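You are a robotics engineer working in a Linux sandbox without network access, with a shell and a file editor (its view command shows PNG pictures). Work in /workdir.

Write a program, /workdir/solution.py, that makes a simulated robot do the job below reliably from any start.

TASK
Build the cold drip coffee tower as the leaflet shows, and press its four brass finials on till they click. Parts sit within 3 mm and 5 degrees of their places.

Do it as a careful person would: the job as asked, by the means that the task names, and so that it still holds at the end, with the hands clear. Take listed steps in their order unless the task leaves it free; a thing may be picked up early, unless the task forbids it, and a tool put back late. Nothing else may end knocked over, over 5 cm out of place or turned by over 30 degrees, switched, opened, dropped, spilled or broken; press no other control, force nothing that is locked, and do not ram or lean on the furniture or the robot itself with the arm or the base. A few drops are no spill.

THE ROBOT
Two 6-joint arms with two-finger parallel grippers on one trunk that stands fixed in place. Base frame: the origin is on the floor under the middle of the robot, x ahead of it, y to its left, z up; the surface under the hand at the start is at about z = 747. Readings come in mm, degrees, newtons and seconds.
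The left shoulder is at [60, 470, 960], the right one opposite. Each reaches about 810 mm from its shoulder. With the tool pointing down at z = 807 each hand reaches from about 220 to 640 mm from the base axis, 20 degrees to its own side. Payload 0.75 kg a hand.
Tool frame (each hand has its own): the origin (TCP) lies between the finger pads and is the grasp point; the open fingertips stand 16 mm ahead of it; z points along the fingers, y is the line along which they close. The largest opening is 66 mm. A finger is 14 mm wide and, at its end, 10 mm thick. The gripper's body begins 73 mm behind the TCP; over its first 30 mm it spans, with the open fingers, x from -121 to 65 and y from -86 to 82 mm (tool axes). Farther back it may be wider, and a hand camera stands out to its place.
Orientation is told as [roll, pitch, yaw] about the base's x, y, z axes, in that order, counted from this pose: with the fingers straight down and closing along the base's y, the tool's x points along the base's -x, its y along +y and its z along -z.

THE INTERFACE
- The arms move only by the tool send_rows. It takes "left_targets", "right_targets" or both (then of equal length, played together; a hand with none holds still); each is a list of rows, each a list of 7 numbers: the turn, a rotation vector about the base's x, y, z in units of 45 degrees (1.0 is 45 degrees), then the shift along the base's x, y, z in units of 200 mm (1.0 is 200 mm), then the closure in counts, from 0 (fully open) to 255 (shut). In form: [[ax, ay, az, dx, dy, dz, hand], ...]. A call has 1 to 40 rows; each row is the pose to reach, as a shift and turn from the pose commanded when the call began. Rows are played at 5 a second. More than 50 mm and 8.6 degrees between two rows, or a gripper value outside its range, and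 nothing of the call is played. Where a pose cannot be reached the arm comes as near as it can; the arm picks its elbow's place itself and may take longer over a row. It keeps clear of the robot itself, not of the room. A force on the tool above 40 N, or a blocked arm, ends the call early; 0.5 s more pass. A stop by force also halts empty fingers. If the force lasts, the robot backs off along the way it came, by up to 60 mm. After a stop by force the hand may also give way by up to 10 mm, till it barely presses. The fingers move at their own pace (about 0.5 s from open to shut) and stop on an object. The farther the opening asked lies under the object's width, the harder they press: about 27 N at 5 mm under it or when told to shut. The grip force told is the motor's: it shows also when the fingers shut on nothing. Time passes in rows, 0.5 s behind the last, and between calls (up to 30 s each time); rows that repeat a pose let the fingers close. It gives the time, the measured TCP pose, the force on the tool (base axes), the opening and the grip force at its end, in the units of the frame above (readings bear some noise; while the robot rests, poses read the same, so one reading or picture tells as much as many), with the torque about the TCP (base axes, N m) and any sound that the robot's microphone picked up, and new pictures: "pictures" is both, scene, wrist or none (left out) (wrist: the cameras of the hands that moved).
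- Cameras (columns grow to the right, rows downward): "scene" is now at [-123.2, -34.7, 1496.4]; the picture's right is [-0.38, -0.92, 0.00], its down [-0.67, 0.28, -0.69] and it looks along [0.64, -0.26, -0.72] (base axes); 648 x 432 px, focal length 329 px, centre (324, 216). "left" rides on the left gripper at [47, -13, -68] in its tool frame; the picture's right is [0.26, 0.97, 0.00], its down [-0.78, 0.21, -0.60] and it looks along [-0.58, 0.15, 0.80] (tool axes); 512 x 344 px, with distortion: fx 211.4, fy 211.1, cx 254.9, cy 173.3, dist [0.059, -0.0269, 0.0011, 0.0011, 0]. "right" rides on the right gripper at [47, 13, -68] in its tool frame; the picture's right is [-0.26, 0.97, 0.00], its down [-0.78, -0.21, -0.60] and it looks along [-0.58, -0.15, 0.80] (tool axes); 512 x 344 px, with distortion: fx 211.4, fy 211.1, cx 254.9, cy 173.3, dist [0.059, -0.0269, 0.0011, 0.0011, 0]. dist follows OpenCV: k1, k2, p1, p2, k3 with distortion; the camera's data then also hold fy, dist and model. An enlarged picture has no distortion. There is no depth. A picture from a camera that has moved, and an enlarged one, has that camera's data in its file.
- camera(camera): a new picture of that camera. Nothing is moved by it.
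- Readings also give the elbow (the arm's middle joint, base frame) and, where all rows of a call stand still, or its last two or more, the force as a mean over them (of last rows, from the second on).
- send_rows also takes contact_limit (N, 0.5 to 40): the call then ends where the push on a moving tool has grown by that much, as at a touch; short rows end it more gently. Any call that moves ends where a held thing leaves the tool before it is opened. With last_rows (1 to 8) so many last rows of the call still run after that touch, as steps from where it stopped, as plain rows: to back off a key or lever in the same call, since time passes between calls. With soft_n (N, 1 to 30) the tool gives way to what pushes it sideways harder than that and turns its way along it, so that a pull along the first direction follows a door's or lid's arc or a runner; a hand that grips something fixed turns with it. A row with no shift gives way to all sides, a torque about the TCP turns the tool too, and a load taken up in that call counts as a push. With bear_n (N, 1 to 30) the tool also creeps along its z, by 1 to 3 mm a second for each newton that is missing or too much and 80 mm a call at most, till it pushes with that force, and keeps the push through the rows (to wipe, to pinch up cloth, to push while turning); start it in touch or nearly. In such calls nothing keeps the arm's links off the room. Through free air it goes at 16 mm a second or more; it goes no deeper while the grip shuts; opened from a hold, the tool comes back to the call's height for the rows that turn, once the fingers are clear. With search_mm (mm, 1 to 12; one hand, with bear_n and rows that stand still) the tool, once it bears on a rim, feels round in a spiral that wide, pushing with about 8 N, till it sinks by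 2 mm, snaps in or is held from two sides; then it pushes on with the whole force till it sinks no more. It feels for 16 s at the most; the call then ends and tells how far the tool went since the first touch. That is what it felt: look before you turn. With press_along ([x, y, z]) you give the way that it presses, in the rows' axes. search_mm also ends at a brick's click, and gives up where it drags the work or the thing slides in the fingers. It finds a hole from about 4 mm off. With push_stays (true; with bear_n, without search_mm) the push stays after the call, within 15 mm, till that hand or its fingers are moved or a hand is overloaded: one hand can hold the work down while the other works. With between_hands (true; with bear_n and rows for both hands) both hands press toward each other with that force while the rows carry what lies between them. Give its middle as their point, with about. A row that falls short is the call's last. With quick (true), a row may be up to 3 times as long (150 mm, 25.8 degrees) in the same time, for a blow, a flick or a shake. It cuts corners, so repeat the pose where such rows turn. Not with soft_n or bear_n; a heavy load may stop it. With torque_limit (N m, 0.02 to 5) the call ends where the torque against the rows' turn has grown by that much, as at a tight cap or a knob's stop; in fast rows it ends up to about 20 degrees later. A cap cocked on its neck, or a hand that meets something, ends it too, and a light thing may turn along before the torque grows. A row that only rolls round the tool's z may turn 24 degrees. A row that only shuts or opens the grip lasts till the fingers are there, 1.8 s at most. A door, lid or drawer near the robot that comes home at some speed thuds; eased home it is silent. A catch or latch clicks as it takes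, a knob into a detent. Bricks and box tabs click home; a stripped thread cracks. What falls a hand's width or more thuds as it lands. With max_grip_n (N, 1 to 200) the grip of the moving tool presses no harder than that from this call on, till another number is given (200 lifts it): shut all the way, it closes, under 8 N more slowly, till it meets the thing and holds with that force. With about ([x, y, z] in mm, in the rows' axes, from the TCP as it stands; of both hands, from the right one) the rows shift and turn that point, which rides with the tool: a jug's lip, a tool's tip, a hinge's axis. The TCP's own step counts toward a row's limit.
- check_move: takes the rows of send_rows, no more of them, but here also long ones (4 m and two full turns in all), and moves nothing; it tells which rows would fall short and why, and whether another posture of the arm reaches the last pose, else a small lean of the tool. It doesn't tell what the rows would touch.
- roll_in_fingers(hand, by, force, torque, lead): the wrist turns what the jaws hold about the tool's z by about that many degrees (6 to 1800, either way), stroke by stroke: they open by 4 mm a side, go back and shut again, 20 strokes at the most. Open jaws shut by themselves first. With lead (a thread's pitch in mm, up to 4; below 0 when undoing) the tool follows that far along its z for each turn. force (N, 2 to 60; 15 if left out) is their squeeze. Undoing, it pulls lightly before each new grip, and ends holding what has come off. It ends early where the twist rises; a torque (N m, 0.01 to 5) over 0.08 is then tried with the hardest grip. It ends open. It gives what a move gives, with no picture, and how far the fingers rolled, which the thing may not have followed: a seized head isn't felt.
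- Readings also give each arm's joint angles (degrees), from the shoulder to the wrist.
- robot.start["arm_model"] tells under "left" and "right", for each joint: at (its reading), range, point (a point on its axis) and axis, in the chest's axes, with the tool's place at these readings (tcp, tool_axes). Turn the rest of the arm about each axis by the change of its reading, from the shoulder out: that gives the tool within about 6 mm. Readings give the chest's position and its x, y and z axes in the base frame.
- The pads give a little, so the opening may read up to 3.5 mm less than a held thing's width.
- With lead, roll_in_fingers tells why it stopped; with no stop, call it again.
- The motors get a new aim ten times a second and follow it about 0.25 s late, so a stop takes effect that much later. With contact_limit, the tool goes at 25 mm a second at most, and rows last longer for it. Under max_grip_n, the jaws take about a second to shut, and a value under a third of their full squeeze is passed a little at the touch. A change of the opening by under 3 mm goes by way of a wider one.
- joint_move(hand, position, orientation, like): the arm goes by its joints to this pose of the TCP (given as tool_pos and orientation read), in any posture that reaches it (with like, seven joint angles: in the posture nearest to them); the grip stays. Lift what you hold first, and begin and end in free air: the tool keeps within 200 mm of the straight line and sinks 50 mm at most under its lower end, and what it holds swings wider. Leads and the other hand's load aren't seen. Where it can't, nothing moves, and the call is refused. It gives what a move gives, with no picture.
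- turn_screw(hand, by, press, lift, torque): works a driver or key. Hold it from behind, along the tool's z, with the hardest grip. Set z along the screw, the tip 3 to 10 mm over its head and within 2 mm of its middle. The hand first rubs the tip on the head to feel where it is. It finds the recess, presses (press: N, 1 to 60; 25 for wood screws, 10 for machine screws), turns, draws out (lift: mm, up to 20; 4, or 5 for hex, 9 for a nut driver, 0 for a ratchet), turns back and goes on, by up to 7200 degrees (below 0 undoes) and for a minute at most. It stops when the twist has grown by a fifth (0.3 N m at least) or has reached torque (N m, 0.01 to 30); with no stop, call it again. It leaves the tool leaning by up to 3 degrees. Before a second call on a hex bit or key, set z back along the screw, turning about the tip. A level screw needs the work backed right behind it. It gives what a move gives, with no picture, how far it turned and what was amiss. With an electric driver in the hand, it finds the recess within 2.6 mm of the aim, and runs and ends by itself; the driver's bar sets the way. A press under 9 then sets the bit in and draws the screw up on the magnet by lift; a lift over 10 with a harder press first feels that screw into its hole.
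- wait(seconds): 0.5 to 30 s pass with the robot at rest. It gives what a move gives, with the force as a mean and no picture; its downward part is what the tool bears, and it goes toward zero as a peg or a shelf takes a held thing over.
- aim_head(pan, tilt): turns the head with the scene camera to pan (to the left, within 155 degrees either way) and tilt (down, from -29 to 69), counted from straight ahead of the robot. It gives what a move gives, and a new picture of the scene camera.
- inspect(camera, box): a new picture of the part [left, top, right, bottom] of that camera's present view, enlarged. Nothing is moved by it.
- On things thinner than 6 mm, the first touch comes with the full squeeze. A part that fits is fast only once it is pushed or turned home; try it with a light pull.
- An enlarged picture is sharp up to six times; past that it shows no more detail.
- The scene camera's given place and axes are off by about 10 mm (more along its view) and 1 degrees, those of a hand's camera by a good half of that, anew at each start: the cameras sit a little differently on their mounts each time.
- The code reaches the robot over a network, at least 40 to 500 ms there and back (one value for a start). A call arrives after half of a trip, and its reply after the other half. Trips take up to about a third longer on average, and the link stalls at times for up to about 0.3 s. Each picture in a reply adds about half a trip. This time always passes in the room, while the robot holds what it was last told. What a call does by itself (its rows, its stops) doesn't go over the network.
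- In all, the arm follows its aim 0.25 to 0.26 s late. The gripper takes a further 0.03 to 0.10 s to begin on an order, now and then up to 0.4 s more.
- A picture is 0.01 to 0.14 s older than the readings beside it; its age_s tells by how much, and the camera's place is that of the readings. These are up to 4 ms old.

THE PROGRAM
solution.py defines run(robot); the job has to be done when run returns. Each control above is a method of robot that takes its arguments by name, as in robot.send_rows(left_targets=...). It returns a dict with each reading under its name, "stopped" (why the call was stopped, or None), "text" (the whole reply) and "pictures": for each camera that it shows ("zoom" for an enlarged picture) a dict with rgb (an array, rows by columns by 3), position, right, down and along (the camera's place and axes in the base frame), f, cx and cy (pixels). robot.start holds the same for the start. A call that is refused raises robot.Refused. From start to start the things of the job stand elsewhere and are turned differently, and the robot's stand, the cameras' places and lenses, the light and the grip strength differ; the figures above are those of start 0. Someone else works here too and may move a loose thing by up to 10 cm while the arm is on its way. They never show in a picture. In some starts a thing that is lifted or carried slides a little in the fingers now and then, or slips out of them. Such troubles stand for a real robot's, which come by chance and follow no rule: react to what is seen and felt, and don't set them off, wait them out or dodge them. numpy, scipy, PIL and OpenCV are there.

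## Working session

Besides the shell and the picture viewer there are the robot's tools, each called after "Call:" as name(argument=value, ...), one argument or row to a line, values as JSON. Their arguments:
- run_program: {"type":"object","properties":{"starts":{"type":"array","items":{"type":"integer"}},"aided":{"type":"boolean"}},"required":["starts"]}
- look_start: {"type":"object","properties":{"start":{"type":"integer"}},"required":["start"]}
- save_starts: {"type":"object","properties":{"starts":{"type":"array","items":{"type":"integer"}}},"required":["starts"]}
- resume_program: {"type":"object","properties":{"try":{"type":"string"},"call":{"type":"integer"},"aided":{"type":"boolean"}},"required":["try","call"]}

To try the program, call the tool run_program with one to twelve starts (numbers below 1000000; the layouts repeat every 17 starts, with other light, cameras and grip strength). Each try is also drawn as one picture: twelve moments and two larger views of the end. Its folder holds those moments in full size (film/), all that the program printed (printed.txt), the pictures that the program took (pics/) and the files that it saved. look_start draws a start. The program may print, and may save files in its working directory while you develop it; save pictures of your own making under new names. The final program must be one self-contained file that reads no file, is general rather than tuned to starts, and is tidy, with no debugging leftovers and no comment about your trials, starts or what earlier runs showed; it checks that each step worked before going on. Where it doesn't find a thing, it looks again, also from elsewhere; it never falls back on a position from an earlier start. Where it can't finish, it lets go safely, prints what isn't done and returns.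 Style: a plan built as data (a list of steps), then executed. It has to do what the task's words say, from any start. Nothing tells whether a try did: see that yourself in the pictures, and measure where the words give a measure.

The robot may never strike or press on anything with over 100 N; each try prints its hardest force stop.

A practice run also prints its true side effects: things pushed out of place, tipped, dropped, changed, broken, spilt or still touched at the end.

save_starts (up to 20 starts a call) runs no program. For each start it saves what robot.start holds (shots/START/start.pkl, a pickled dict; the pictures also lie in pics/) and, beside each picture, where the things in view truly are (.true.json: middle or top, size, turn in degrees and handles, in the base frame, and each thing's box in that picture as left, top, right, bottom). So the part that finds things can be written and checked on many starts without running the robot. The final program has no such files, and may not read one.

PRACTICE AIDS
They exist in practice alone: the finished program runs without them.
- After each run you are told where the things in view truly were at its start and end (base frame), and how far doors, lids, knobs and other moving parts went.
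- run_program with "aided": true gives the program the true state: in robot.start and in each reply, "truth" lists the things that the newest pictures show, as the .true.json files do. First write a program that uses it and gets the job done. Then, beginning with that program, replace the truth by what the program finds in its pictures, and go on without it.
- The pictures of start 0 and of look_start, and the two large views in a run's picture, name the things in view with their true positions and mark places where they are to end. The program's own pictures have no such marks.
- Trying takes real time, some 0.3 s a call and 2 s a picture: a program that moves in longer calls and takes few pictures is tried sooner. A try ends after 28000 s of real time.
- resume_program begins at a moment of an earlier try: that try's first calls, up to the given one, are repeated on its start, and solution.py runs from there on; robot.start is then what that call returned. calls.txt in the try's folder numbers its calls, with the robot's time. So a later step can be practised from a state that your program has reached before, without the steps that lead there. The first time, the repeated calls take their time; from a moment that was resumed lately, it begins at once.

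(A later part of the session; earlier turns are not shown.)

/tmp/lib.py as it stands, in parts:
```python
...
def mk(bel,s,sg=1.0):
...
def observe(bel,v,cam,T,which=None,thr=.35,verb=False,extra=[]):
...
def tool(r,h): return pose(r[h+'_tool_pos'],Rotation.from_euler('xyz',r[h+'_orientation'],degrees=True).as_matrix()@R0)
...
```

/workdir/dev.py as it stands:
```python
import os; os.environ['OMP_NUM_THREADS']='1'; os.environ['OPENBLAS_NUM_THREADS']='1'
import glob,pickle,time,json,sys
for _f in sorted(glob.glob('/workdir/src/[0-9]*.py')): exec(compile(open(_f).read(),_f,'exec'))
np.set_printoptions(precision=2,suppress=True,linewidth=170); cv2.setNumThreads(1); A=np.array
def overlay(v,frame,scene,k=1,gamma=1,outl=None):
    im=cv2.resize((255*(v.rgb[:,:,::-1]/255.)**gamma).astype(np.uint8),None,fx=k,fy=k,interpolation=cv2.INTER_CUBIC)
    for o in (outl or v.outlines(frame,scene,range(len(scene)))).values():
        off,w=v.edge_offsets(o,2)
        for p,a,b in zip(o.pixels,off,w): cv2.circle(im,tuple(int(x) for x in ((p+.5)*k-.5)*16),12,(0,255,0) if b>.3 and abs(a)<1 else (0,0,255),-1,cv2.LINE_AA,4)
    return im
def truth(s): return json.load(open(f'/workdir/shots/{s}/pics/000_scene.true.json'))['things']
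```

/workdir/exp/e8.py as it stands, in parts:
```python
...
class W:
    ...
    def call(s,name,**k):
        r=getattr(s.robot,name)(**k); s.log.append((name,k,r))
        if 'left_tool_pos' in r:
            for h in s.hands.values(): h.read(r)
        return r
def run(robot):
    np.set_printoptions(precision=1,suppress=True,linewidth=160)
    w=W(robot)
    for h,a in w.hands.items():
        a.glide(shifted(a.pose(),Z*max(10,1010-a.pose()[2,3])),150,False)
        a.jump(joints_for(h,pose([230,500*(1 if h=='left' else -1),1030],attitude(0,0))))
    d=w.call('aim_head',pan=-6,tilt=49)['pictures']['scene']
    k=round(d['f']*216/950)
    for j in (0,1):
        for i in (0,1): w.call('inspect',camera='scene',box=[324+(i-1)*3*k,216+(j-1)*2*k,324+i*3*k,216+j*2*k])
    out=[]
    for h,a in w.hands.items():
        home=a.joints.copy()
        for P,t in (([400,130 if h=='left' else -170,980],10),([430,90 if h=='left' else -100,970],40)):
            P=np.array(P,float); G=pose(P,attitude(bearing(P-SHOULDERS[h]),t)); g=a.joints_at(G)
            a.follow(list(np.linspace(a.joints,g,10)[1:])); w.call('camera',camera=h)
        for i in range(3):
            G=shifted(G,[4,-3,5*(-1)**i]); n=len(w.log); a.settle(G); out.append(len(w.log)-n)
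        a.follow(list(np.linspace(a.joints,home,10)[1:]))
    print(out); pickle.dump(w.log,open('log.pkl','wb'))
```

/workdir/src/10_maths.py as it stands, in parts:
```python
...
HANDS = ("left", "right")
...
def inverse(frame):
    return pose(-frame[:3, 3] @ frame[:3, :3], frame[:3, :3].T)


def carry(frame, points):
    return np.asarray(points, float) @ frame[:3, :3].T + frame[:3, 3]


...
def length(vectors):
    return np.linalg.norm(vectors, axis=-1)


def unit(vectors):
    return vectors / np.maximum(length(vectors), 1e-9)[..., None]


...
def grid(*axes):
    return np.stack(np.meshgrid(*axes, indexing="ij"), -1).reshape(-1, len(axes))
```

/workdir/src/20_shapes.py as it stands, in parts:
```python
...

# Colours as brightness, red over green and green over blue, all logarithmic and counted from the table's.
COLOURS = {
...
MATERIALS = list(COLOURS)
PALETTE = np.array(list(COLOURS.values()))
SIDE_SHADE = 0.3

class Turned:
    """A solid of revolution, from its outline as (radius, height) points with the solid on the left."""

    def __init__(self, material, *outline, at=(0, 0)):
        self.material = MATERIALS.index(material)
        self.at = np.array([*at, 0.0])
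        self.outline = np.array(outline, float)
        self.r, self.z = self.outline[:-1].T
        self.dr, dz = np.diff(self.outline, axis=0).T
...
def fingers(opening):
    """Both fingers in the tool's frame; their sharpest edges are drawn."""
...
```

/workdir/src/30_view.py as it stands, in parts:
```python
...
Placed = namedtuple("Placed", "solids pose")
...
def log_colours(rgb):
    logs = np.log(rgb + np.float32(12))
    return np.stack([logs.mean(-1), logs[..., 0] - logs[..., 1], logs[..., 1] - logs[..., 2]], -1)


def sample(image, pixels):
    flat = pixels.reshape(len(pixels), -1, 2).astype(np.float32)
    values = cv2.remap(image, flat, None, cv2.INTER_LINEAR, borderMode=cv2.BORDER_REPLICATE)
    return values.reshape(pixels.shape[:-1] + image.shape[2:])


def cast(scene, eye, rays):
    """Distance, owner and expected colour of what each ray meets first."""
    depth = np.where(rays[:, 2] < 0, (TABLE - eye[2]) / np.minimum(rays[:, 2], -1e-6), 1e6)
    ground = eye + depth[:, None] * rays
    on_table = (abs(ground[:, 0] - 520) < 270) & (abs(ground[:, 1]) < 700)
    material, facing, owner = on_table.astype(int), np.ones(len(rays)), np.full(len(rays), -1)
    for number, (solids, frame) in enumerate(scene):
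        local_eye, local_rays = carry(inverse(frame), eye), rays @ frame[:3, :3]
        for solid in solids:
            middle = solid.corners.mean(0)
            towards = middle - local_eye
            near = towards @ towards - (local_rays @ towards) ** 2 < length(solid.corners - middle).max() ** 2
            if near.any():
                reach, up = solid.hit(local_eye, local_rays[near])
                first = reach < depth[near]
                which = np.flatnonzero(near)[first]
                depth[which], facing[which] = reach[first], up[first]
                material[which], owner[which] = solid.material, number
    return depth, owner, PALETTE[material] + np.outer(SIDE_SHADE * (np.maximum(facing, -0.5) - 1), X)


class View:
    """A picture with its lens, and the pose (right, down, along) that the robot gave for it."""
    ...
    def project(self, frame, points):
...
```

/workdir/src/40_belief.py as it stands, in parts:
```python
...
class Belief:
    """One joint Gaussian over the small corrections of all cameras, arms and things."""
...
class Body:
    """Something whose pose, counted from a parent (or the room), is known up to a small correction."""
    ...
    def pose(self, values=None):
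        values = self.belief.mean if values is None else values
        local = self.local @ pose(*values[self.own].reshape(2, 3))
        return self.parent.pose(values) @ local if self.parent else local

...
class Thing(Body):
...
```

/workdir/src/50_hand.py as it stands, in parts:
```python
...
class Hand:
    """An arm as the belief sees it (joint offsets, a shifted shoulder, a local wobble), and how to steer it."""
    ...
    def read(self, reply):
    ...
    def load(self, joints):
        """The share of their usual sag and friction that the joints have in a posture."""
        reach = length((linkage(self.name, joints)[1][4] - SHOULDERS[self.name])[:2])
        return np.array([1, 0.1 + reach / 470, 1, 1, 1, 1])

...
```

Call:
run_program(
  starts=[17,19,20,22,23,24,25,26],
)

```text
start 17: the program ran to its end; ended at 58 s after 39 calls; force stops 0; side effects: none; picture: runs/011_start17/film.png
truly, at the start (base frame, mm): tower base middle [418.0, -111.0, 765.0], turned 102.0 degrees; long pillar middle [614.0, -304.0, 823.0], turned -90.0 degrees; short pillar middle [562.0, -305.0, 799.0], turned -90.0 degrees; long pillar middle [614.0, -354.0, 823.0], turned -90.0 degrees; short pillar middle [562.0, -355.0, 799.0], turned -90.0 degrees; long pillar middle [614.0, -404.0, 823.0], turned -90.0 degrees; short pillar middle [562.0, -405.0, 799.0], turned -90.0 degrees; long pillar middle [615.0, -454.0, 823.0], turned -90.0 degrees; short pillar middle [563.0, -455.0, 799.0], turned -90.0 degrees; square wooden plate middle [385.0, 72.0, 766.0], turned -88.0 degrees; square wooden plate middle [545.0, 78.0, 766.0], turned -88.0 degrees; small glass carafe middle [298.0, -554.0, 779.0], turned 147.0 degrees; coffee chamber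 middle [592.0, -178.0, 784.0], turned -43.0 degrees; white filter middle [325.0, -326.0, 770.0], turned 116.0 degrees; blue water jar middle [454.0, -379.0, 819.0], turned -95.0 degrees; wooden jar lid middle [471.0, -534.0, 760.0], turned 165.0 degrees
truly, at the end (base frame, mm): tower base middle [418.0, -111.0, 765.0], turned 102.0 degrees; long pillar middle [614.0, -304.0, 823.0], turned -90.0 degrees; short pillar middle [562.0, -305.0, 799.0], turned -90.0 degrees; long pillar middle [614.0, -354.0, 823.0], turned -90.0 degrees; short pillar middle [562.0, -355.0, 799.0], turned -90.0 degrees; long pillar middle [614.0, -404.0, 823.0], turned -90.0 degrees; short pillar middle [562.0, -405.0, 799.0], turned -90.0 degrees; long pillar middle [615.0, -454.0, 823.0], turned -90.0 degrees; short pillar middle [563.0, -455.0, 799.0], turned -90.0 degrees; square wooden plate middle [385.0, 72.0, 766.0], turned -88.0 degrees; square wooden plate middle [545.0, 78.0, 766.0], turned -88.0 degrees; small glass carafe middle [298.0, -554.0, 779.0], turned 147.0 degrees; coffee chamber middle [592.0, -178.0, 784.0], turned -43.0 degrees; white filter middle [325.0, -326.0, 770.0], turned 116.0 degrees; blue water jar middle [454.0, -379.0, 819.0], turned -95.0 degrees; wooden jar lid middle [471.0, -534.0, 760.0], turned 165.0 degrees
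[3, 3, 2, 4, 2, 6]

start 19: the program ran to its end; ended at 44 s after 33 calls; force stops 0; side effects: none; picture: runs/011_start19/film.png
truly, at the start (base frame, mm): tower base middle [436.0, -54.0, 765.0], turned 14.0 degrees; long pillar middle [729.0, -185.0, 823.0], turned -108.0 degrees; short pillar middle [680.0, -168.0, 799.0], turned -108.0 degrees; long pillar middle [713.0, -232.0, 823.0], turned -108.0 degrees; short pillar middle [664.0, -216.0, 799.0], turned -108.0 degrees; long pillar middle [698.0, -280.0, 823.0], turned -108.0 degrees; short pillar middle [648.0, -263.0, 799.0], turned -108.0 degrees; long pillar middle [682.0, -327.0, 823.0], turned -108.0 degrees; short pillar middle [633.0, -311.0, 799.0], turned -108.0 degrees; square wooden plate middle [385.0, 179.0, 766.0], turned -86.0 degrees; square wooden plate middle [545.0, 191.0, 766.0], turned -86.0 degrees; small glass carafe middle [447.0, -457.0, 779.0], turned -152.0 degrees; coffee chamber middle [582.0, 13.0, 784.0], turned -157.0 degrees; white filter middle [358.0, -225.0, 770.0], turned 14.0 degrees; blue water jar middle [479.0, -307.0, 819.0], turned -100.0 degrees; wooden jar lid middle [369.0, -341.0, 760.0], turned -71.0 degrees
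truly, at the end (base frame, mm): tower base middle [436.0, -54.0, 765.0], turned 14.0 degrees; long pillar middle [729.0, -185.0, 823.0], turned -108.0 degrees; short pillar middle [680.0, -168.0, 799.0], turned -108.0 degrees; long pillar middle [713.0, -232.0, 823.0], turned -108.0 degrees; short pillar middle [664.0, -216.0, 799.0], turned -108.0 degrees; long pillar middle [698.0, -280.0, 823.0], turned -108.0 degrees; short pillar middle [648.0, -263.0, 799.0], turned -108.0 degrees; long pillar middle [682.0, -327.0, 823.0], turned -108.0 degrees; short pillar middle [633.0, -311.0, 799.0], turned -108.0 degrees; square wooden plate middle [385.0, 179.0, 766.0], turned -86.0 degrees; square wooden plate middle [545.0, 191.0, 766.0], turned -86.0 degrees; small glass carafe middle [447.0, -457.0, 779.0], turned -152.0 degrees; coffee chamber middle [582.0, 13.0, 784.0], turned -157.0 degrees; white filter middle [358.0, -225.0, 770.0], turned 14.0 degrees; blue water jar middle [479.0, -307.0, 819.0], turned -100.0 degrees; wooden jar lid middle [369.0, -341.0, 760.0], turned -71.0 degrees
[1, 2, 1, 5, 3, 2]

start 20: the program ran to its end; ended at 46 s after 35 calls; force stops 0; side effects: none; picture: runs/011_start20/film.png
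truly, at the start (base frame, mm): tower base middle [430.0, -30.0, 765.0], turned -90.0 degrees; long pillar middle [743.0, -104.0, 823.0], turned -94.0 degrees; short pillar middle [692.0, -101.0, 799.0], turned -94.0 degrees; long pillar middle [740.0, -154.0, 823.0], turned -94.0 degrees; short pillar middle [688.0, -151.0, 799.0], turned -94.0 degrees; long pillar middle [737.0, -204.0, 823.0], turned -94.0 degrees; short pillar middle [685.0, -201.0, 799.0], turned -94.0 degrees; long pillar middle [734.0, -254.0, 823.0], turned -94.0 degrees; short pillar middle [682.0, -250.0, 799.0], turned -94.0 degrees; square wooden plate middle [373.0, 247.0, 766.0], turned -98.0 degrees; square wooden plate middle [532.0, 226.0, 766.0], turned -98.0 degrees; small glass carafe middle [350.0, -341.0, 779.0], turned -127.0 degrees; coffee chamber middle [302.0, 24.0, 784.0], turned -117.0 degrees; white filter middle [487.0, 105.0, 770.0], turned -2.0 degrees; blue water jar middle [511.0, -306.0, 819.0], turned -72.0 degrees; wooden jar lid middle [383.0, -174.0, 760.0], turned -93.0 degrees
truly, at the end (base frame, mm): tower base middle [430.0, -30.0, 765.0], turned -90.0 degrees; long pillar middle [743.0, -104.0, 823.0], turned -94.0 degrees; short pillar middle [692.0, -101.0, 799.0], turned -94.0 degrees; long pillar middle [740.0, -154.0, 823.0], turned -94.0 degrees; short pillar middle [688.0, -151.0, 799.0], turned -94.0 degrees; long pillar middle [737.0, -204.0, 823.0], turned -94.0 degrees; short pillar middle [685.0, -201.0, 799.0], turned -94.0 degrees; long pillar middle [734.0, -254.0, 823.0], turned -94.0 degrees; short pillar middle [682.0, -250.0, 799.0], turned -94.0 degrees; square wooden plate middle [373.0, 247.0, 766.0], turned -98.0 degrees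; square wooden plate middle [532.0, 226.0, 766.0], turned -98.0 degrees; small glass carafe middle [350.0, -341.0, 779.0], turned -127.0 degrees; coffee chamber middle [302.0, 24.0, 784.0], turned -117.0 degrees; white filter middle [487.0, 105.0, 770.0], turned -2.0 degrees; blue water jar middle [511.0, -306.0, 819.0], turned -72.0 degrees; wooden jar lid middle [383.0, -174.0, 760.0], turned -93.0 degrees
[5, 3, 1, 1, 3, 3]

start 22: the program ran to its end; ended at 58 s after 39 calls; force stops 0; side effects: none; picture: runs/011_start22/film.png
truly, at the start (base frame, mm): tower base middle [424.0, 62.0, 765.0], turned 36.0 degrees; long pillar middle [635.0, -50.0, 823.0], turned -85.0 degrees; short pillar middle [583.0, -55.0, 799.0], turned -85.0 degrees; long pillar middle [639.0, -100.0, 823.0], turned -85.0 degrees; short pillar middle [588.0, -105.0, 799.0], turned -85.0 degrees; long pillar middle [644.0, -150.0, 823.0], turned -85.0 degrees; short pillar middle [592.0, -154.0, 799.0], turned -85.0 degrees; long pillar middle [649.0, -200.0, 823.0], turned -85.0 degrees; short pillar middle [597.0, -204.0, 799.0], turned -85.0 degrees; square wooden plate middle [408.0, 306.0, 766.0], turned -89.0 degrees; square wooden plate middle [568.0, 310.0, 766.0], turned -89.0 degrees; small glass carafe middle [311.0, -323.0, 779.0], turned 59.0 degrees; coffee chamber middle [555.0, -319.0, 784.0], turned -176.0 degrees; white filter middle [347.0, -242.0, 770.0], turned -97.0 degrees; blue water jar middle [444.0, -206.0, 819.0], turned -95.0 degrees; wooden jar lid middle [316.0, -139.0, 760.0], turned -97.0 degrees
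truly, at the end (base frame, mm): tower base middle [424.0, 62.0, 765.0], turned 36.0 degrees; long pillar middle [635.0, -50.0, 823.0], turned -85.0 degrees; short pillar middle [583.0, -55.0, 799.0], turned -85.0 degrees; long pillar middle [639.0, -100.0, 823.0], turned -85.0 degrees; short pillar middle [588.0, -105.0, 799.0], turned -85.0 degrees; long pillar middle [644.0, -150.0, 823.0], turned -85.0 degrees; short pillar middle [592.0, -154.0, 799.0], turned -85.0 degrees; long pillar middle [649.0, -200.0, 823.0], turned -85.0 degrees; short pillar middle [597.0, -204.0, 799.0], turned -85.0 degrees; square wooden plate middle [408.0, 306.0, 766.0], turned -89.0 degrees; square wooden plate middle [568.0, 310.0, 766.0], turned -89.0 degrees; small glass carafe middle [311.0, -323.0, 779.0], turned 59.0 degrees; coffee chamber middle [555.0, -319.0, 784.0], turned -176.0 degrees; white filter middle [347.0, -242.0, 770.0], turned -97.0 degrees; blue water jar middle [444.0, -206.0, 819.0], turned -95.0 degrees; wooden jar lid middle [316.0, -139.0, 760.0], turned -97.0 degrees
[4, 5, 4, 1, 3, 3]

start 23: the program ran to its end; ended at 49 s after 31 calls; force stops 0; side effects: none; picture: runs/011_start23/film.png
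truly, at the start (base frame, mm): tower base middle [459.0, 74.0, 765.0], turned -180.0 degrees; long pillar middle [657.0, -126.0, 823.0], turned -84.0 degrees; short pillar middle [605.0, -132.0, 799.0], turned -84.0 degrees; long pillar middle [663.0, -176.0, 823.0], turned -84.0 degrees; short pillar middle [611.0, -182.0, 799.0], turned -84.0 degrees; long pillar middle [668.0, -226.0, 823.0], turned -84.0 degrees; short pillar middle [617.0, -231.0, 799.0], turned -84.0 degrees; long pillar middle [674.0, -275.0, 823.0], turned -84.0 degrees; short pillar middle [622.0, -281.0, 799.0], turned -84.0 degrees; square wooden plate middle [440.0, 244.0, 766.0], turned -92.0 degrees; square wooden plate middle [600.0, 239.0, 766.0], turned -92.0 degrees; small glass carafe middle [400.0, -289.0, 779.0], turned 25.0 degrees; coffee chamber middle [305.0, -197.0, 784.0], turned 58.0 degrees; white filter middle [461.0, -404.0, 770.0], turned -95.0 degrees; blue water jar middle [509.0, -276.0, 819.0], turned -92.0 degrees; wooden jar lid middle [384.0, -441.0, 760.0], turned -4.0 degrees
truly, at the end (base frame, mm): tower base middle [459.0, 74.0, 765.0], turned -180.0 degrees; long pillar middle [657.0, -126.0, 823.0], turned -84.0 degrees; short pillar middle [605.0, -132.0, 799.0], turned -84.0 degrees; long pillar middle [663.0, -176.0, 823.0], turned -84.0 degrees; short pillar middle [611.0, -182.0, 799.0], turned -84.0 degrees; long pillar middle [668.0, -226.0, 823.0], turned -84.0 degrees; short pillar middle [617.0, -231.0, 799.0], turned -84.0 degrees; long pillar middle [674.0, -275.0, 823.0], turned -84.0 degrees; short pillar middle [622.0, -281.0, 799.0], turned -84.0 degrees; square wooden plate middle [440.0, 244.0, 766.0], turned -92.0 degrees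; square wooden plate middle [600.0, 239.0, 766.0], turned -92.0 degrees; small glass carafe middle [400.0, -289.0, 779.0], turned 25.0 degrees; coffee chamber middle [305.0, -197.0, 784.0], turned 58.0 degrees; white filter middle [461.0, -404.0, 770.0], turned -95.0 degrees; blue water jar middle [509.0, -276.0, 819.0], turned -92.0 degrees; wooden jar lid middle [384.0, -441.0, 760.0], turned -4.0 degrees
[3, 1, 2, 2, 1, 3]

start 24: the program ran to its end; ended at 49 s after 36 calls; force stops 0; side effects: none; picture: runs/011_start24/film.png
truly, at the start (base frame, mm): tower base middle [431.0, -8.0, 765.0], turned 76.0 degrees; long pillar middle [635.0, -195.0, 823.0], turned -90.0 degrees; short pillar middle [583.0, -195.0, 799.0], turned -90.0 degrees; long pillar middle [635.0, -245.0, 823.0], turned -90.0 degrees; short pillar middle [583.0, -245.0, 799.0], turned -90.0 degrees; long pillar middle [635.0, -295.0, 823.0], turned -90.0 degrees; short pillar middle [583.0, -295.0, 799.0], turned -90.0 degrees; long pillar middle [635.0, -345.0, 823.0], turned -90.0 degrees; short pillar middle [583.0, -345.0, 799.0], turned -90.0 degrees; square wooden plate middle [408.0, 184.0, 766.0], turned -87.0 degrees; square wooden plate middle [568.0, 192.0, 766.0], turned -87.0 degrees; small glass carafe middle [380.0, -236.0, 779.0], turned 120.0 degrees; coffee chamber middle [465.0, -416.0, 784.0], turned 12.0 degrees; white filter middle [625.0, -64.0, 770.0], turned -2.0 degrees; blue water jar middle [505.0, -296.0, 819.0], turned -90.0 degrees; wooden jar lid middle [590.0, 15.0, 760.0], turned 91.0 degrees
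truly, at the end (base frame, mm): tower base middle [431.0, -8.0, 765.0], turned 76.0 degrees; long pillar middle [635.0, -195.0, 823.0], turned -90.0 degrees; short pillar middle [583.0, -195.0, 799.0], turned -90.0 degrees; long pillar middle [635.0, -245.0, 823.0], turned -90.0 degrees; short pillar middle [583.0, -245.0, 799.0], turned -90.0 degrees; long pillar middle [635.0, -295.0, 823.0], turned -90.0 degrees; short pillar middle [583.0, -295.0, 799.0], turned -90.0 degrees; long pillar middle [635.0, -345.0, 823.0], turned -90.0 degrees; short pillar middle [583.0, -345.0, 799.0], turned -90.0 degrees; square wooden plate middle [408.0, 184.0, 766.0], turned -87.0 degrees; square wooden plate middle [568.0, 192.0, 766.0], turned -87.0 degrees; small glass carafe middle [380.0, -236.0, 779.0], turned 120.0 degrees; coffee chamber middle [465.0, -416.0, 784.0], turned 12.0 degrees; white filter middle [625.0, -64.0, 770.0], turned -2.0 degrees; blue water jar middle [505.0, -296.0, 819.0], turned -90.0 degrees; wooden jar lid middle [590.0, 15.0, 760.0], turned 91.0 degrees
[4, 2, 2, 3, 2, 4]

start 25: the program ran to its end; ended at 51 s after 32 calls; force stops 0; side effects: none; picture: runs/011_start25/film.png
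truly, at the start (base frame, mm): tower base middle [444.0, 68.0, 765.0], turned -166.0 degrees; long pillar middle [646.0, -176.0, 823.0], turned -89.0 degrees; short pillar middle [594.0, -177.0, 799.0], turned -89.0 degrees; long pillar middle [647.0, -226.0, 823.0], turned -89.0 degrees; short pillar middle [595.0, -227.0, 799.0], turned -89.0 degrees; long pillar middle [648.0, -276.0, 823.0], turned -89.0 degrees; short pillar middle [596.0, -277.0, 799.0], turned -89.0 degrees; long pillar middle [649.0, -326.0, 823.0], turned -89.0 degrees; short pillar middle [597.0, -327.0, 799.0], turned -89.0 degrees; square wooden plate middle [452.0, 250.0, 766.0], turned -91.0 degrees; square wooden plate middle [612.0, 246.0, 766.0], turned -91.0 degrees; small glass carafe middle [390.0, -196.0, 779.0], turned -57.0 degrees; coffee chamber middle [638.0, -59.0, 784.0], turned 135.0 degrees; white filter middle [400.0, -85.0, 770.0], turned 111.0 degrees; blue water jar middle [503.0, -198.0, 819.0], turned -91.0 degrees; wooden jar lid middle [430.0, -421.0, 760.0], turned 19.0 degrees
truly, at the end (base frame, mm): tower base middle [444.0, 68.0, 765.0], turned -166.0 degrees; long pillar middle [646.0, -176.0, 823.0], turned -89.0 degrees; short pillar middle [594.0, -177.0, 799.0], turned -89.0 degrees; long pillar middle [647.0, -226.0, 823.0], turned -89.0 degrees; short pillar middle [595.0, -227.0, 799.0], turned -89.0 degrees; long pillar middle [648.0, -276.0, 823.0], turned -89.0 degrees; short pillar middle [596.0, -277.0, 799.0], turned -89.0 degrees; long pillar middle [649.0, -326.0, 823.0], turned -89.0 degrees; short pillar middle [597.0, -327.0, 799.0], turned -89.0 degrees; square wooden plate middle [452.0, 250.0, 766.0], turned -91.0 degrees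; square wooden plate middle [612.0, 246.0, 766.0], turned -91.0 degrees; small glass carafe middle [390.0, -196.0, 779.0], turned -57.0 degrees; coffee chamber middle [638.0, -59.0, 784.0], turned 135.0 degrees; white filter middle [400.0, -85.0, 770.0], turned 111.0 degrees; blue water jar middle [503.0, -198.0, 819.0], turned -91.0 degrees; wooden jar lid middle [430.0, -421.0, 760.0], turned 19.0 degrees
[1, 2, 1, 2, 3, 4]

start 26: the program ran to its end; ended at 52 s after 34 calls; force stops 0; side effects: none; picture: runs/011_start26/film.png
truly, at the start (base frame, mm): tower base middle [432.0, 20.0, 765.0], turned -92.0 degrees; long pillar middle [588.0, -140.0, 823.0], turned -69.0 degrees; short pillar middle [539.0, -158.0, 799.0], turned -69.0 degrees; long pillar middle [606.0, -186.0, 823.0], turned -69.0 degrees; short pillar middle [557.0, -205.0, 799.0], turned -69.0 degrees; long pillar middle [623.0, -233.0, 823.0], turned -69.0 degrees; short pillar middle [575.0, -252.0, 799.0], turned -69.0 degrees; long pillar middle [641.0, -280.0, 823.0], turned -69.0 degrees; short pillar middle [592.0, -298.0, 799.0], turned -69.0 degrees; square wooden plate middle [438.0, 208.0, 766.0], turned -89.0 degrees; square wooden plate middle [598.0, 210.0, 766.0], turned -89.0 degrees; small glass carafe middle [392.0, -364.0, 779.0], turned 25.0 degrees; coffee chamber middle [559.0, -20.0, 784.0], turned -15.0 degrees; white filter middle [343.0, -180.0, 770.0], turned -147.0 degrees; blue water jar middle [451.0, -221.0, 819.0], turned -88.0 degrees; wooden jar lid middle [297.0, 157.0, 760.0], turned 43.0 degrees
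truly, at the end (base frame, mm): tower base middle [432.0, 20.0, 765.0], turned -92.0 degrees; long pillar middle [588.0, -140.0, 823.0], turned -69.0 degrees; short pillar middle [539.0, -158.0, 799.0], turned -69.0 degrees; long pillar middle [606.0, -186.0, 823.0], turned -69.0 degrees; short pillar middle [557.0, -205.0, 799.0], turned -69.0 degrees; long pillar middle [623.0, -233.0, 823.0], turned -69.0 degrees; short pillar middle [575.0, -252.0, 799.0], turned -69.0 degrees; long pillar middle [641.0, -280.0, 823.0], turned -69.0 degrees; short pillar middle [592.0, -298.0, 799.0], turned -69.0 degrees; square wooden plate middle [438.0, 208.0, 766.0], turned -89.0 degrees; square wooden plate middle [598.0, 210.0, 766.0], turned -89.0 degrees; small glass carafe middle [392.0, -364.0, 779.0], turned 25.0 degrees; coffee chamber middle [559.0, -20.0, 784.0], turned -15.0 degrees; white filter middle [343.0, -180.0, 770.0], turned -147.0 degrees; blue water jar middle [451.0, -221.0, 819.0], turned -88.0 degrees; wooden jar lid middle [297.0, 157.0, 760.0], turned 43.0 degrees
[2, 2, 2, 2, 3, 4]
```

```bash
cd /workdir; cat >> /tmp/lib.py <<'E'
def mosaic(s):
    L=pickle.load(open(glob.glob(f'/workdir/runs/01[1-2]_start{s}/log.pkl')[0],'rb')); Zs=[r['pictures']['zoom'] for n,k,r in L if n=='inspect']
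    d=dict(Zs[0]); d['rgb']=np.vstack([np.hstack([Zs[0]['rgb'],Zs[1]['rgb']]),np.hstack([Zs[2]['rgb'],Zs[3]['rgb']])]); return d,L
SS=[17,19,20,22,23,24,25,26]
E
cat > /tmp/a.py <<'E'
exec(open('/tmp/lib.py').read())
ims=[]; ST={}
def stats(v,fr,sc,tag):
    u=grid(np.arange(0,v.size[0],2.),np.arange(0,v.size[1],2.)); d=(u-v.centre)/v.focal
    if v.distortion is not None: d=cv2.undistortPoints(u[:,None],A([[v.focal[0],0,v.centre[0]],[0,v.focal[1],v.centre[1]],[0,0,1]]),A(v.distortion))[:,0]
    rays=unit(np.c_[d,np.ones(len(d))]@fr[:3,:3].T); dep,own,col=cast(sc,fr[:3,3],rays); obs=sample(log_colours(v.rgb),u[None].reshape(-1,8,2)).reshape(-1,3) if len(u)%8==0 else None
    m=np.argmin(length(col[:,None,1:]-PALETTE[None,:,1:]),1); sh=col[:,0]-PALETTE[m,0]; tb=np.median(obs[m==1],0); ST.setdefault(('TABLE',0),[]).append(tb)
    for k,n in enumerate(MATERIALS):
        for up in (0,1):
            sel=(m==k)&((sh>-.1)==up)
            if sel.sum()>25 and k>1: ST.setdefault((n,up),[]).append(np.median(obs[sel],0)-tb)
for s in SS:
    d,L=mosaic(s); v=View('scene',d); bel=Belief(); T=mk(bel,s%17,.4); cam=Body(bel,v.given,[8,8,15,1,1,1])
    q=observe(bel,v,cam,T,[0,9,10]+list(range(1,9))+list(range(11,19)),verb=True); sc=[Placed(t.solids,t.pose()) for t in T]; stats(v,cam.pose(),sc,s)
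    ims.append(cv2.resize(d['rgb'][130:760,:,::-1],None,fx=.5,fy=.5,interpolation=cv2.INTER_AREA))
    for h in HANDS:
        r=[r for n,k,r in L if n=='camera' and k['camera']==h][0]; w=View(h,r['pictures'][h]); hd=Hand.__new__(Hand); rr=[x for x in L[:[x[2] is r for x in L].index(True)] if 'left_tool_pos' in x[2]][-1][2]
        tl=Body(bel,tool(rr,h),[6,6,4,2.5,2.5,4]); wc=Body(bel,inverse(tool(rr,h))@w.given,[3.5,3.5,8,.4,.4,.4],tl); F=Thing(bel,'lid',np.eye(4),[0]*6,tl); F.solids=fingers(66)
        q0=observe(bel,w,wc,[F],thr=.2); q=observe(bel,w,wc,T+[F],[0,9,10]+list(range(1,9))+list(range(11,19))); print('   ',h,'fingers %.2f'%q0[0],bel.mean[wc.own][:3],A(list(q.values()))[:8])
        stats(w,wc.pose(),[Placed(t.solids,t.pose()) for t in T+[F]],s)
for k,x in sorted(ST.items()): x=A(x); print(k,len(x),np.median(x,0),x.std(0))
cv2.imwrite('pics/a.png',np.vstack([np.hstack(ims[i:i+2]) for i in range(0,8,2)]))
E
python3 /tmp/a.py
```

```text
base0.61 plat0.55 plat0.61 long0.78 shor0.75 long0.78 shor0.78 long0.76 shor0.79 long0.76 shor0.78 cara0.75 cham0.76 filt0.80 jar0.64 lid0.70 rack0.65 stan0.48 need0.91Traceback (most recent call last):
  File "/tmp/a.py", line 14, in <module>
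    q=observe(bel,v,cam,T,[0,9,10]+list(range(1,9))+list(range(11,19)),verb=True); sc=[Placed(t.solids,t.pose()) for t in T]; stats(v,cam.pose(),sc,s)
                                                                                                                              ~~~~~^^^^^^^^^^^^^^^^^^^
  File "/tmp/a.py", line 6, in stats
    rays=unit(np.c_[d,np.ones(len(d))]@fr[:3,:3].T); dep,own,col=cast(sc,fr[:3,3],rays); obs=sample(log_colours(v.rgb),u[None].reshape(-1,8,2)).reshape(-1,3) if len(u)%8==0 else None
                                                                                             ~~~~~~^^^^^^^^^^^^^^^^^^^^^^^^^^^^^^^^^^^^^^^^^^^^
  File "/workdir/src/30_view.py", line 15, in sample
    values = cv2.remap(image, flat, None, cv2.INTER_LINEAR, borderMode=cv2.BORDER_REPLICATE)
cv2.error: OpenCV(4.12.0) /io/opencv/modules/imgproc/src/imgwarp.cpp:1713: error: (-215:Assertion failed) dst.cols < SHRT_MAX && dst.rows < SHRT_MAX && src.cols < SHRT_MAX && src.rows < SHRT_MAX in function 'remap'
```

```bash
cd /workdir; sed -i 's/u\[None\].reshape(-1,8,2)/u.reshape(-1,4 if len(u)<9e4 else 24,2)/' /tmp/a.py; python3 /tmp/a.py
```

```text
base0.61 plat0.55 plat0.61 long0.78 shor0.75 long0.78 shor0.78 long0.76 shor0.79 long0.76 shor0.78 cara0.75 cham0.76 filt0.80 jar0.64 lid0.70 rack0.65 stan0.48 need0.91
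    left fingers 0.77 [8.37 2.31 8.62] [0.38 0.32 0.5  0.42 0.42 0.42 0.36 0.32]
    right fingers 0.67 [-3.6   2.73 14.97] [0.55 0.31 0.52 0.65 0.67 0.76 0.7  0.73]
base0.57 plat0.55 plat0.59 long0.68 shor0.75 long0.72 shor0.71 long0.76 shor0.70 long0.74 shor0.72 cara0.78 cham0.65 filt0.81 jar0.72 lid0.71 rack0.37 stan0.48 need0.92
    left fingers 0.73 [ 6.25 -5.76  0.25] [0.48 0.35 0.57 0.37 0.5  0.42 0.54 0.42]
    right fingers 0.74 [-1.8  -5.13  8.36] [0.58 0.52 0.39 0.81 0.84 0.56 0.74 0.63]
base0.57 plat0.59 plat0.58 long0.76 shor0.70 long0.80 shor0.75 long0.79 shor0.76 long0.79 shor0.77 cara0.75 cham0.83 filt0.81 jar0.70 lid0.72 rack0.35 stan0.40 need0.93
    left fingers 0.69 [ 2.48 -6.33 -7.03] [0.54 0.56 0.37 0.63 0.34 0.56 0.31 0.54]
    right fingers 0.63 [-0.61 -1.1  10.44] [0.52 0.17 0.32 0.65 0.35 0.65 0.79 0.59]
base0.51 plat0.57 plat0.62 long0.71 shor0.72 long0.72 shor0.69 long0.71 shor0.70 long0.72 shor0.75 cara0.74 cham0.73 filt0.76 jar0.66 lid0.70 rack0.45 stan0.45 need0.89
    left fingers 0.74 [ 0.5  -1.22 -6.72] [0.5  0.29 0.48 0.64 0.63 0.52 0.59 0.45]
    right fingers 0.71 [-4.67 -5.46 10.2 ] [0.41 0.39 0.25 0.63 0.68 0.64 0.69 0.61]
base0.53 plat0.55 plat0.54 long0.72 shor0.71 long0.70 shor0.72 long0.76 shor0.76 long0.72 shor0.73 cara0.73 cham0.80 filt0.76 jar0.64 lid0.70 rack0.37 stan0.47 need0.86
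    left fingers 0.77 [4.83 1.46 5.59] [0.54 0.37 0.58 0.6  0.64 0.56 0.58 0.48]
    right fingers 0.71 [-4.42  1.91 11.27] [0.42 0.32 0.59 0.67 0.51 0.66 0.62 0.67]
base0.56 plat0.55 plat0.61 long0.71 shor0.73 long0.77 shor0.81 long0.77 shor0.75 long0.75 shor0.77 cara0.79 cham0.80 filt0.81 jar0.72 lid0.69 rack0.47 stan0.48 need0.91
    left fingers 0.81 [2.05 0.6  0.82] [0.53 0.34 0.62 0.64 0.63 0.61 0.51 0.64]
    right fingers 0.66 [-3.5   0.91 17.23] [0.54 0.44 0.72 0.69 0.69 0.65 0.75 0.63]
base0.56 plat0.58 plat0.56 long0.77 shor0.77 long0.75 shor0.77 long0.78 shor0.76 long0.75 shor0.77 cara0.76 cham0.76 filt0.77 jar0.70 lid0.73 rack0.47 stan0.52 need0.89
    left fingers 0.79 [-0.28 -4.29 -6.72] [0.51 0.38 0.55 0.49 0.46 0.4  0.4  0.43]
    right fingers 0.63 [-4.54 -7.41 10.51] [0.44 0.44 0.78 0.59 0.69 0.69 0.69 0.73]
base0.57 plat0.55 plat0.53 long0.74 shor0.73 long0.74 shor0.75 long0.75 shor0.73 long0.75 shor0.80 cara0.73 cham0.75 filt0.80 jar0.68 lid0.66 rack0.58 stan0.43 need0.89
    left fingers 0.76 [ 5.67 -3.28 -3.23] [0.57 0.42 0.64 0.71 0.69 0.46 0.5  0.46]
    right fingers 0.59 [ 3.03  2.63 18.42] [0.51 0.36 0.68 0.66 0.66 0.61 0.74 0.76]
('TABLE', 0) 24 [ 4.74 -0.14  0.1 ] [0.16 0.02 0.02]
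('band', 0) 9 [-0.47 -0.33  0.19] [0.12 0.06 0.04]
('beech', 0) 24 [-0.26  0.43  0.33] [0.14 0.03 0.04]
('beech', 1) 24 [0.06 0.38 0.23] [0.13 0.04 0.04]
('black', 0) 24 [-0.87  0.16 -0.06] [0.22 0.12 0.06]
('blue', 0) 15 [ 0.19 -0.05 -0.16] [0.16 0.04 0.01]
('blue', 1) 15 [ 0.02 -0.05 -0.17] [0.18 0.03 0.02]
('brass', 0) 24 [-0.45  0.41  0.62] [0.19 0.05 0.12]
('brass', 1) 23 [0.19 0.34 0.56] [0.12 0.03 0.08]
('glass', 0) 23 [ 0.33  0.05 -0.06] [0.09 0.01 0.01]
('glass', 1) 20 [ 0.29  0.07 -0.05] [0.11 0.02 0.01]
('pine', 0) 24 [-0.08  0.25  0.14] [0.18 0.05 0.06]
('pine', 1) 24 [0.28 0.26 0.13] [0.16 0.01 0.01]
('red', 0) 12 [-0.76  0.9   0.07] [0.13 0.03 0.01]
('red', 1) 12 [-0.15  0.82 -0.04] [0.11 0.02 0.01]
('walnut', 0) 24 [-0.79  0.35  0.12] [0.1  0.04 0.04]
('walnut', 1) 24 [-0.08  0.41  0.07] [0.1  0.01 0.01]
('white', 0) 14 [ 0.29  0.15 -0.03] [0.12 0.01 0.01]
('white', 1) 17 [ 0.66  0.16 -0.04] [0.12 0.01 0.01]
```

View /workdir/pics/a.png

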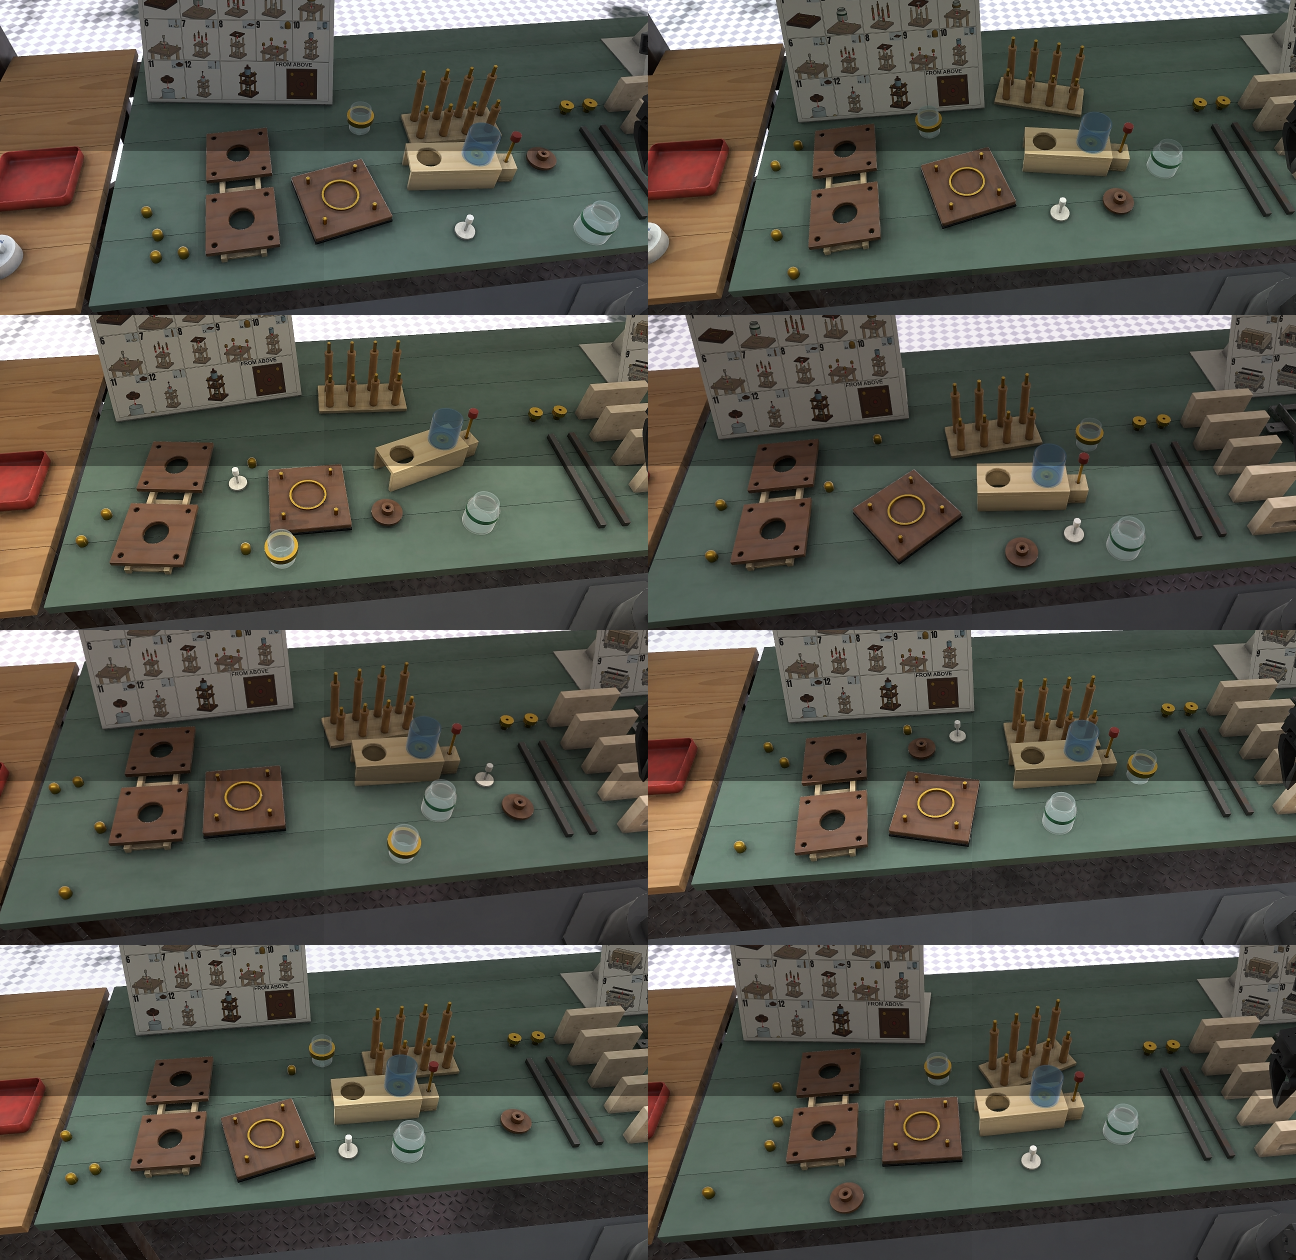

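```bash
cd /workdir; python3 - <<'E'
s=open('src/20_shapes.py').read()
a=s.index('# Colours as'); b=s.index('class Turned')
s=s[:a]+'''# The colour of each material, facing up and facing sideways, counted from the table's colour:
# brightness, red over green and green over blue, all logarithmic.
COLOURS = {
    "unknown": [(0.1, 0.12, -0.03), (0.1, 0.12, -0.03)],
    "table": [(0.0, 0.0, 0.0), (0.0, 0.0, 0.0)],
    "walnut": [(-0.08, 0.41, 0.07), (-0.75, 0.36, 0.12)],
    "beech": [(0.10, 0.38, 0.23), (-0.26, 0.43, 0.33)],
    "pine": [(0.45, 0.25, 0.13), (0.0, 0.25, 0.14)],
    "brass": [(0.19, 0.34, 0.58), (-0.40, 0.41, 0.65)],
    "glass": [(0.30, 0.06, -0.05), (0.32, 0.05, -0.06)],
    "band": [(-0.45, -0.33, 0.19), (-0.47, -0.33, 0.19)],
    "blue": [(0.10, -0.05, -0.17), (0.15, -0.05, -0.16)],
    "white": [(0.66, 0.16, -0.04), (0.30, 0.15, -0.03)],
    "red": [(-0.15, 0.82, -0.04), (-0.75, 0.90, 0.07)],
    "black": [(-0.75, 0.15, -0.06), (-0.90, 0.15, -0.06)],
}
MATERIALS = list(COLOURS)
PALETTE = np.array(list(COLOURS.values()))


'''+s[b:]
open('src/20_shapes.py','w').write(s)
s=open('src/30_view.py').read()
s=s.replace('''    return depth, owner, PALETTE[material] + np.outer(SIDE_SHADE * (np.maximum(facing, -0.5) - 1), X)''','''    facing = np.maximum(facing, 0)[:, None]
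    return depth, owner, PALETTE[material, 0] * facing + PALETTE[material, 1] * (1 - facing)''')
open('src/30_view.py','w').write(s)
E
cat > /tmp/a.py <<'E'
exec(open('/tmp/lib.py').read())
f,M=pickle.load(open('/tmp/mount.pkl','rb'))
for h,al in (('left',A([-.58,.15,.8])),('right',A([-.58,-.15,.8]))): print(h,A([(M[s,h][:3]+[3.6,0,0])@al for s in range(17)]).round(0))
ims=[]
for s in (17,24,26):
    d,L=mosaic(s); v=View('scene',d); bel=Belief(); T=mk(bel,s%17,.4); cam=Body(bel,v.given,[8,8,15,1,1,1])
    observe(bel,v,cam,T,[0,9,10]+list(range(1,9))); h='right'
    i=[i for i,x in enumerate(L) if x[0]=='camera' and x[1]['camera']==h][1]; w=View(h,L[i][2]['pictures'][h]); rr=L[i-1][2]
    tl=Body(bel,tool(rr,h),[6,6,4,2.5,2.5,4]); wc=Body(bel,inverse(tool(rr,h))@w.given,[4,4,10,.4,.4,.4],tl); F=Thing(bel,'lid',np.eye(4),[0]*6,tl); F.solids=fingers(66)
    print(observe(bel,w,wc,[F],thr=.2),bel.mean[wc.own]); observe(bel,w,wc,T+[F],[0,9,10]+list(range(1,9)))
    ims.append(overlay(w,wc.pose(),[Placed(t.solids,t.pose()) for t in T+[F]],1.25))
cv2.imwrite('pics/a.png',np.hstack(ims))
E
python3 /tmp/a.py
```

```text
left [-7. 15. -6. -7. -5.  2. -1. -2. -6. -4. 17.  0.  3.  2. -3. -2. -0.]
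right [ -5.  -6.  -6.  -0.  -7.  -5. -15.   0.  -4.   6.  -5.   9.   1.   0.  13.  -6.  11.]
{0: np.float64(0.7466970180736848)} [ 0.63  4.72  7.33  0.02 -0.18  0.01]
{0: np.float64(0.7109645337931539)} [-3.68  1.1  16.97 -0.25  0.26 -0.66]
{0: np.float64(0.6197914202537615)} [ 0.47  2.08 19.19 -0.2   0.7  -1.3 ]
```

View /workdir/pics/a.png

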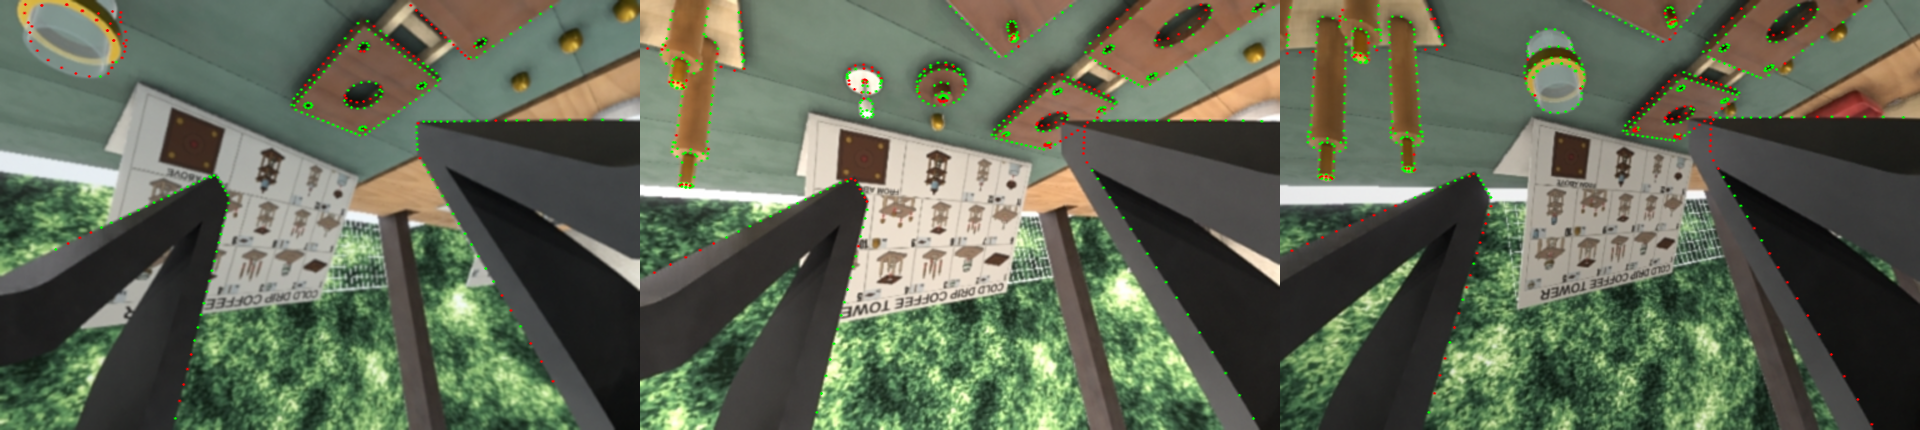

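```bash
cd /workdir; cat > /tmp/a.py <<'E'
exec(open('/tmp/lib.py').read())
s=26; d,L=mosaic(s); v=View('scene',d); bel=Belief(); T=mk(bel,s%17,.4); cam=Body(bel,v.given,[8,8,15,1,1,1])
observe(bel,v,cam,T,[0,9,10]+list(range(1,9))); fr=cam.pose()
def ray(v,fr,u):
    d=(A(u,float)-v.centre)/v.focal
    if v.distortion is not None: d=cv2.undistortPoints(A([[u]],float),A([[v.focal[0],0,v.centre[0]],[0,v.focal[1],v.centre[1]],[0,0,1]]),A(v.distortion))[0,0]
    return fr[:3,:3]@np.r_[d,1]
def on(v,fr,u,z): r=ray(v,fr,u); return fr[:3,3]+r*(z-fr[2,3])/r[2]
a,b=on(v,fr,(202,318),747),on(v,fr,(554,324),747); print(a,b,length(a-b))
h='right'; i=[i for i,x in enumerate(L) if x[0]=='camera' and x[1]['camera']==h][1]; w=View(h,L[i][2]['pictures'][h])
wc=Body(bel,w.given,[8,8,8,3,3,3]); print(observe(bel,w,wc,T,[9,10,0,1,2,3,4,12])); f2=wc.pose(); print(on(w,f2,(253/1.25,118/1.25),747),on(w,f2,(213/1.25,170/1.25),747))
r=ray(w,f2,(238/1.25,308/1.25)); e=unit(a-b); t=((b-f2[:3,3])@e)/(r@e); print('top',f2[:3,3]+r*t)
# top views of the fixtures
ims=[]
for s in (20,22):
    d,L=mosaic(s); v=View('scene',d); bel=Belief(); T=mk(bel,s%17,.4); cam=Body(bel,v.given,[8,8,15,1,1,1]); observe(bel,v,cam,T,[0,9,10]+list(range(1,9))); row=[]
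    for P,z,c in ((T[16].pose(),757,(0,0)),(T[17].pose(),807,(-25,0)),(pose((T[9].pose()[:3,3]+T[10].pose()[:3,3])/2,T[9].pose()[:3,:3]),761,(0,0))):
        g=grid(np.arange(-80,80,.5),np.arange(-150,150,.5))[:,::-1]+c; 
        if z==761: g=g[:,::-1]*1.15
        W=carry(P,np.c_[g,np.zeros(len(g))]); W[:,2]=z; im=sample(v.rgb,v.project(cam.pose(),W).reshape(320,600,2))[:,:,::-1]; im=np.clip(im*1.5,0,255).astype(np.uint8).copy(); im[::20,::20]=(0,0,255); im[::100,::100]=(255,0,0); cv2.circle(im,(300,160),3,(255,255,0)); row.append(im)
    ims.append(np.hstack(row))
cv2.imwrite('pics/a.png',np.vstack(ims))
E
python3 /tmp/a.py
```

```text
[744.48 412.63 747.  ] [694.18   3.88 747.  ] 411.8274728616427
{9: np.float64(0.5656079231179879), 10: np.float64(0.4996464971703233), 1: np.float64(0.7535492175687343), 2: np.float64(0.6585656208041814), 3: np.float64(0.7351563423767249), 12: np.float64(0.9015306901587705)}
[691.71   7.43 747.  ] [869.63 -17.44 747.  ]
top [ 828.16  -12.6  1011.78]
```

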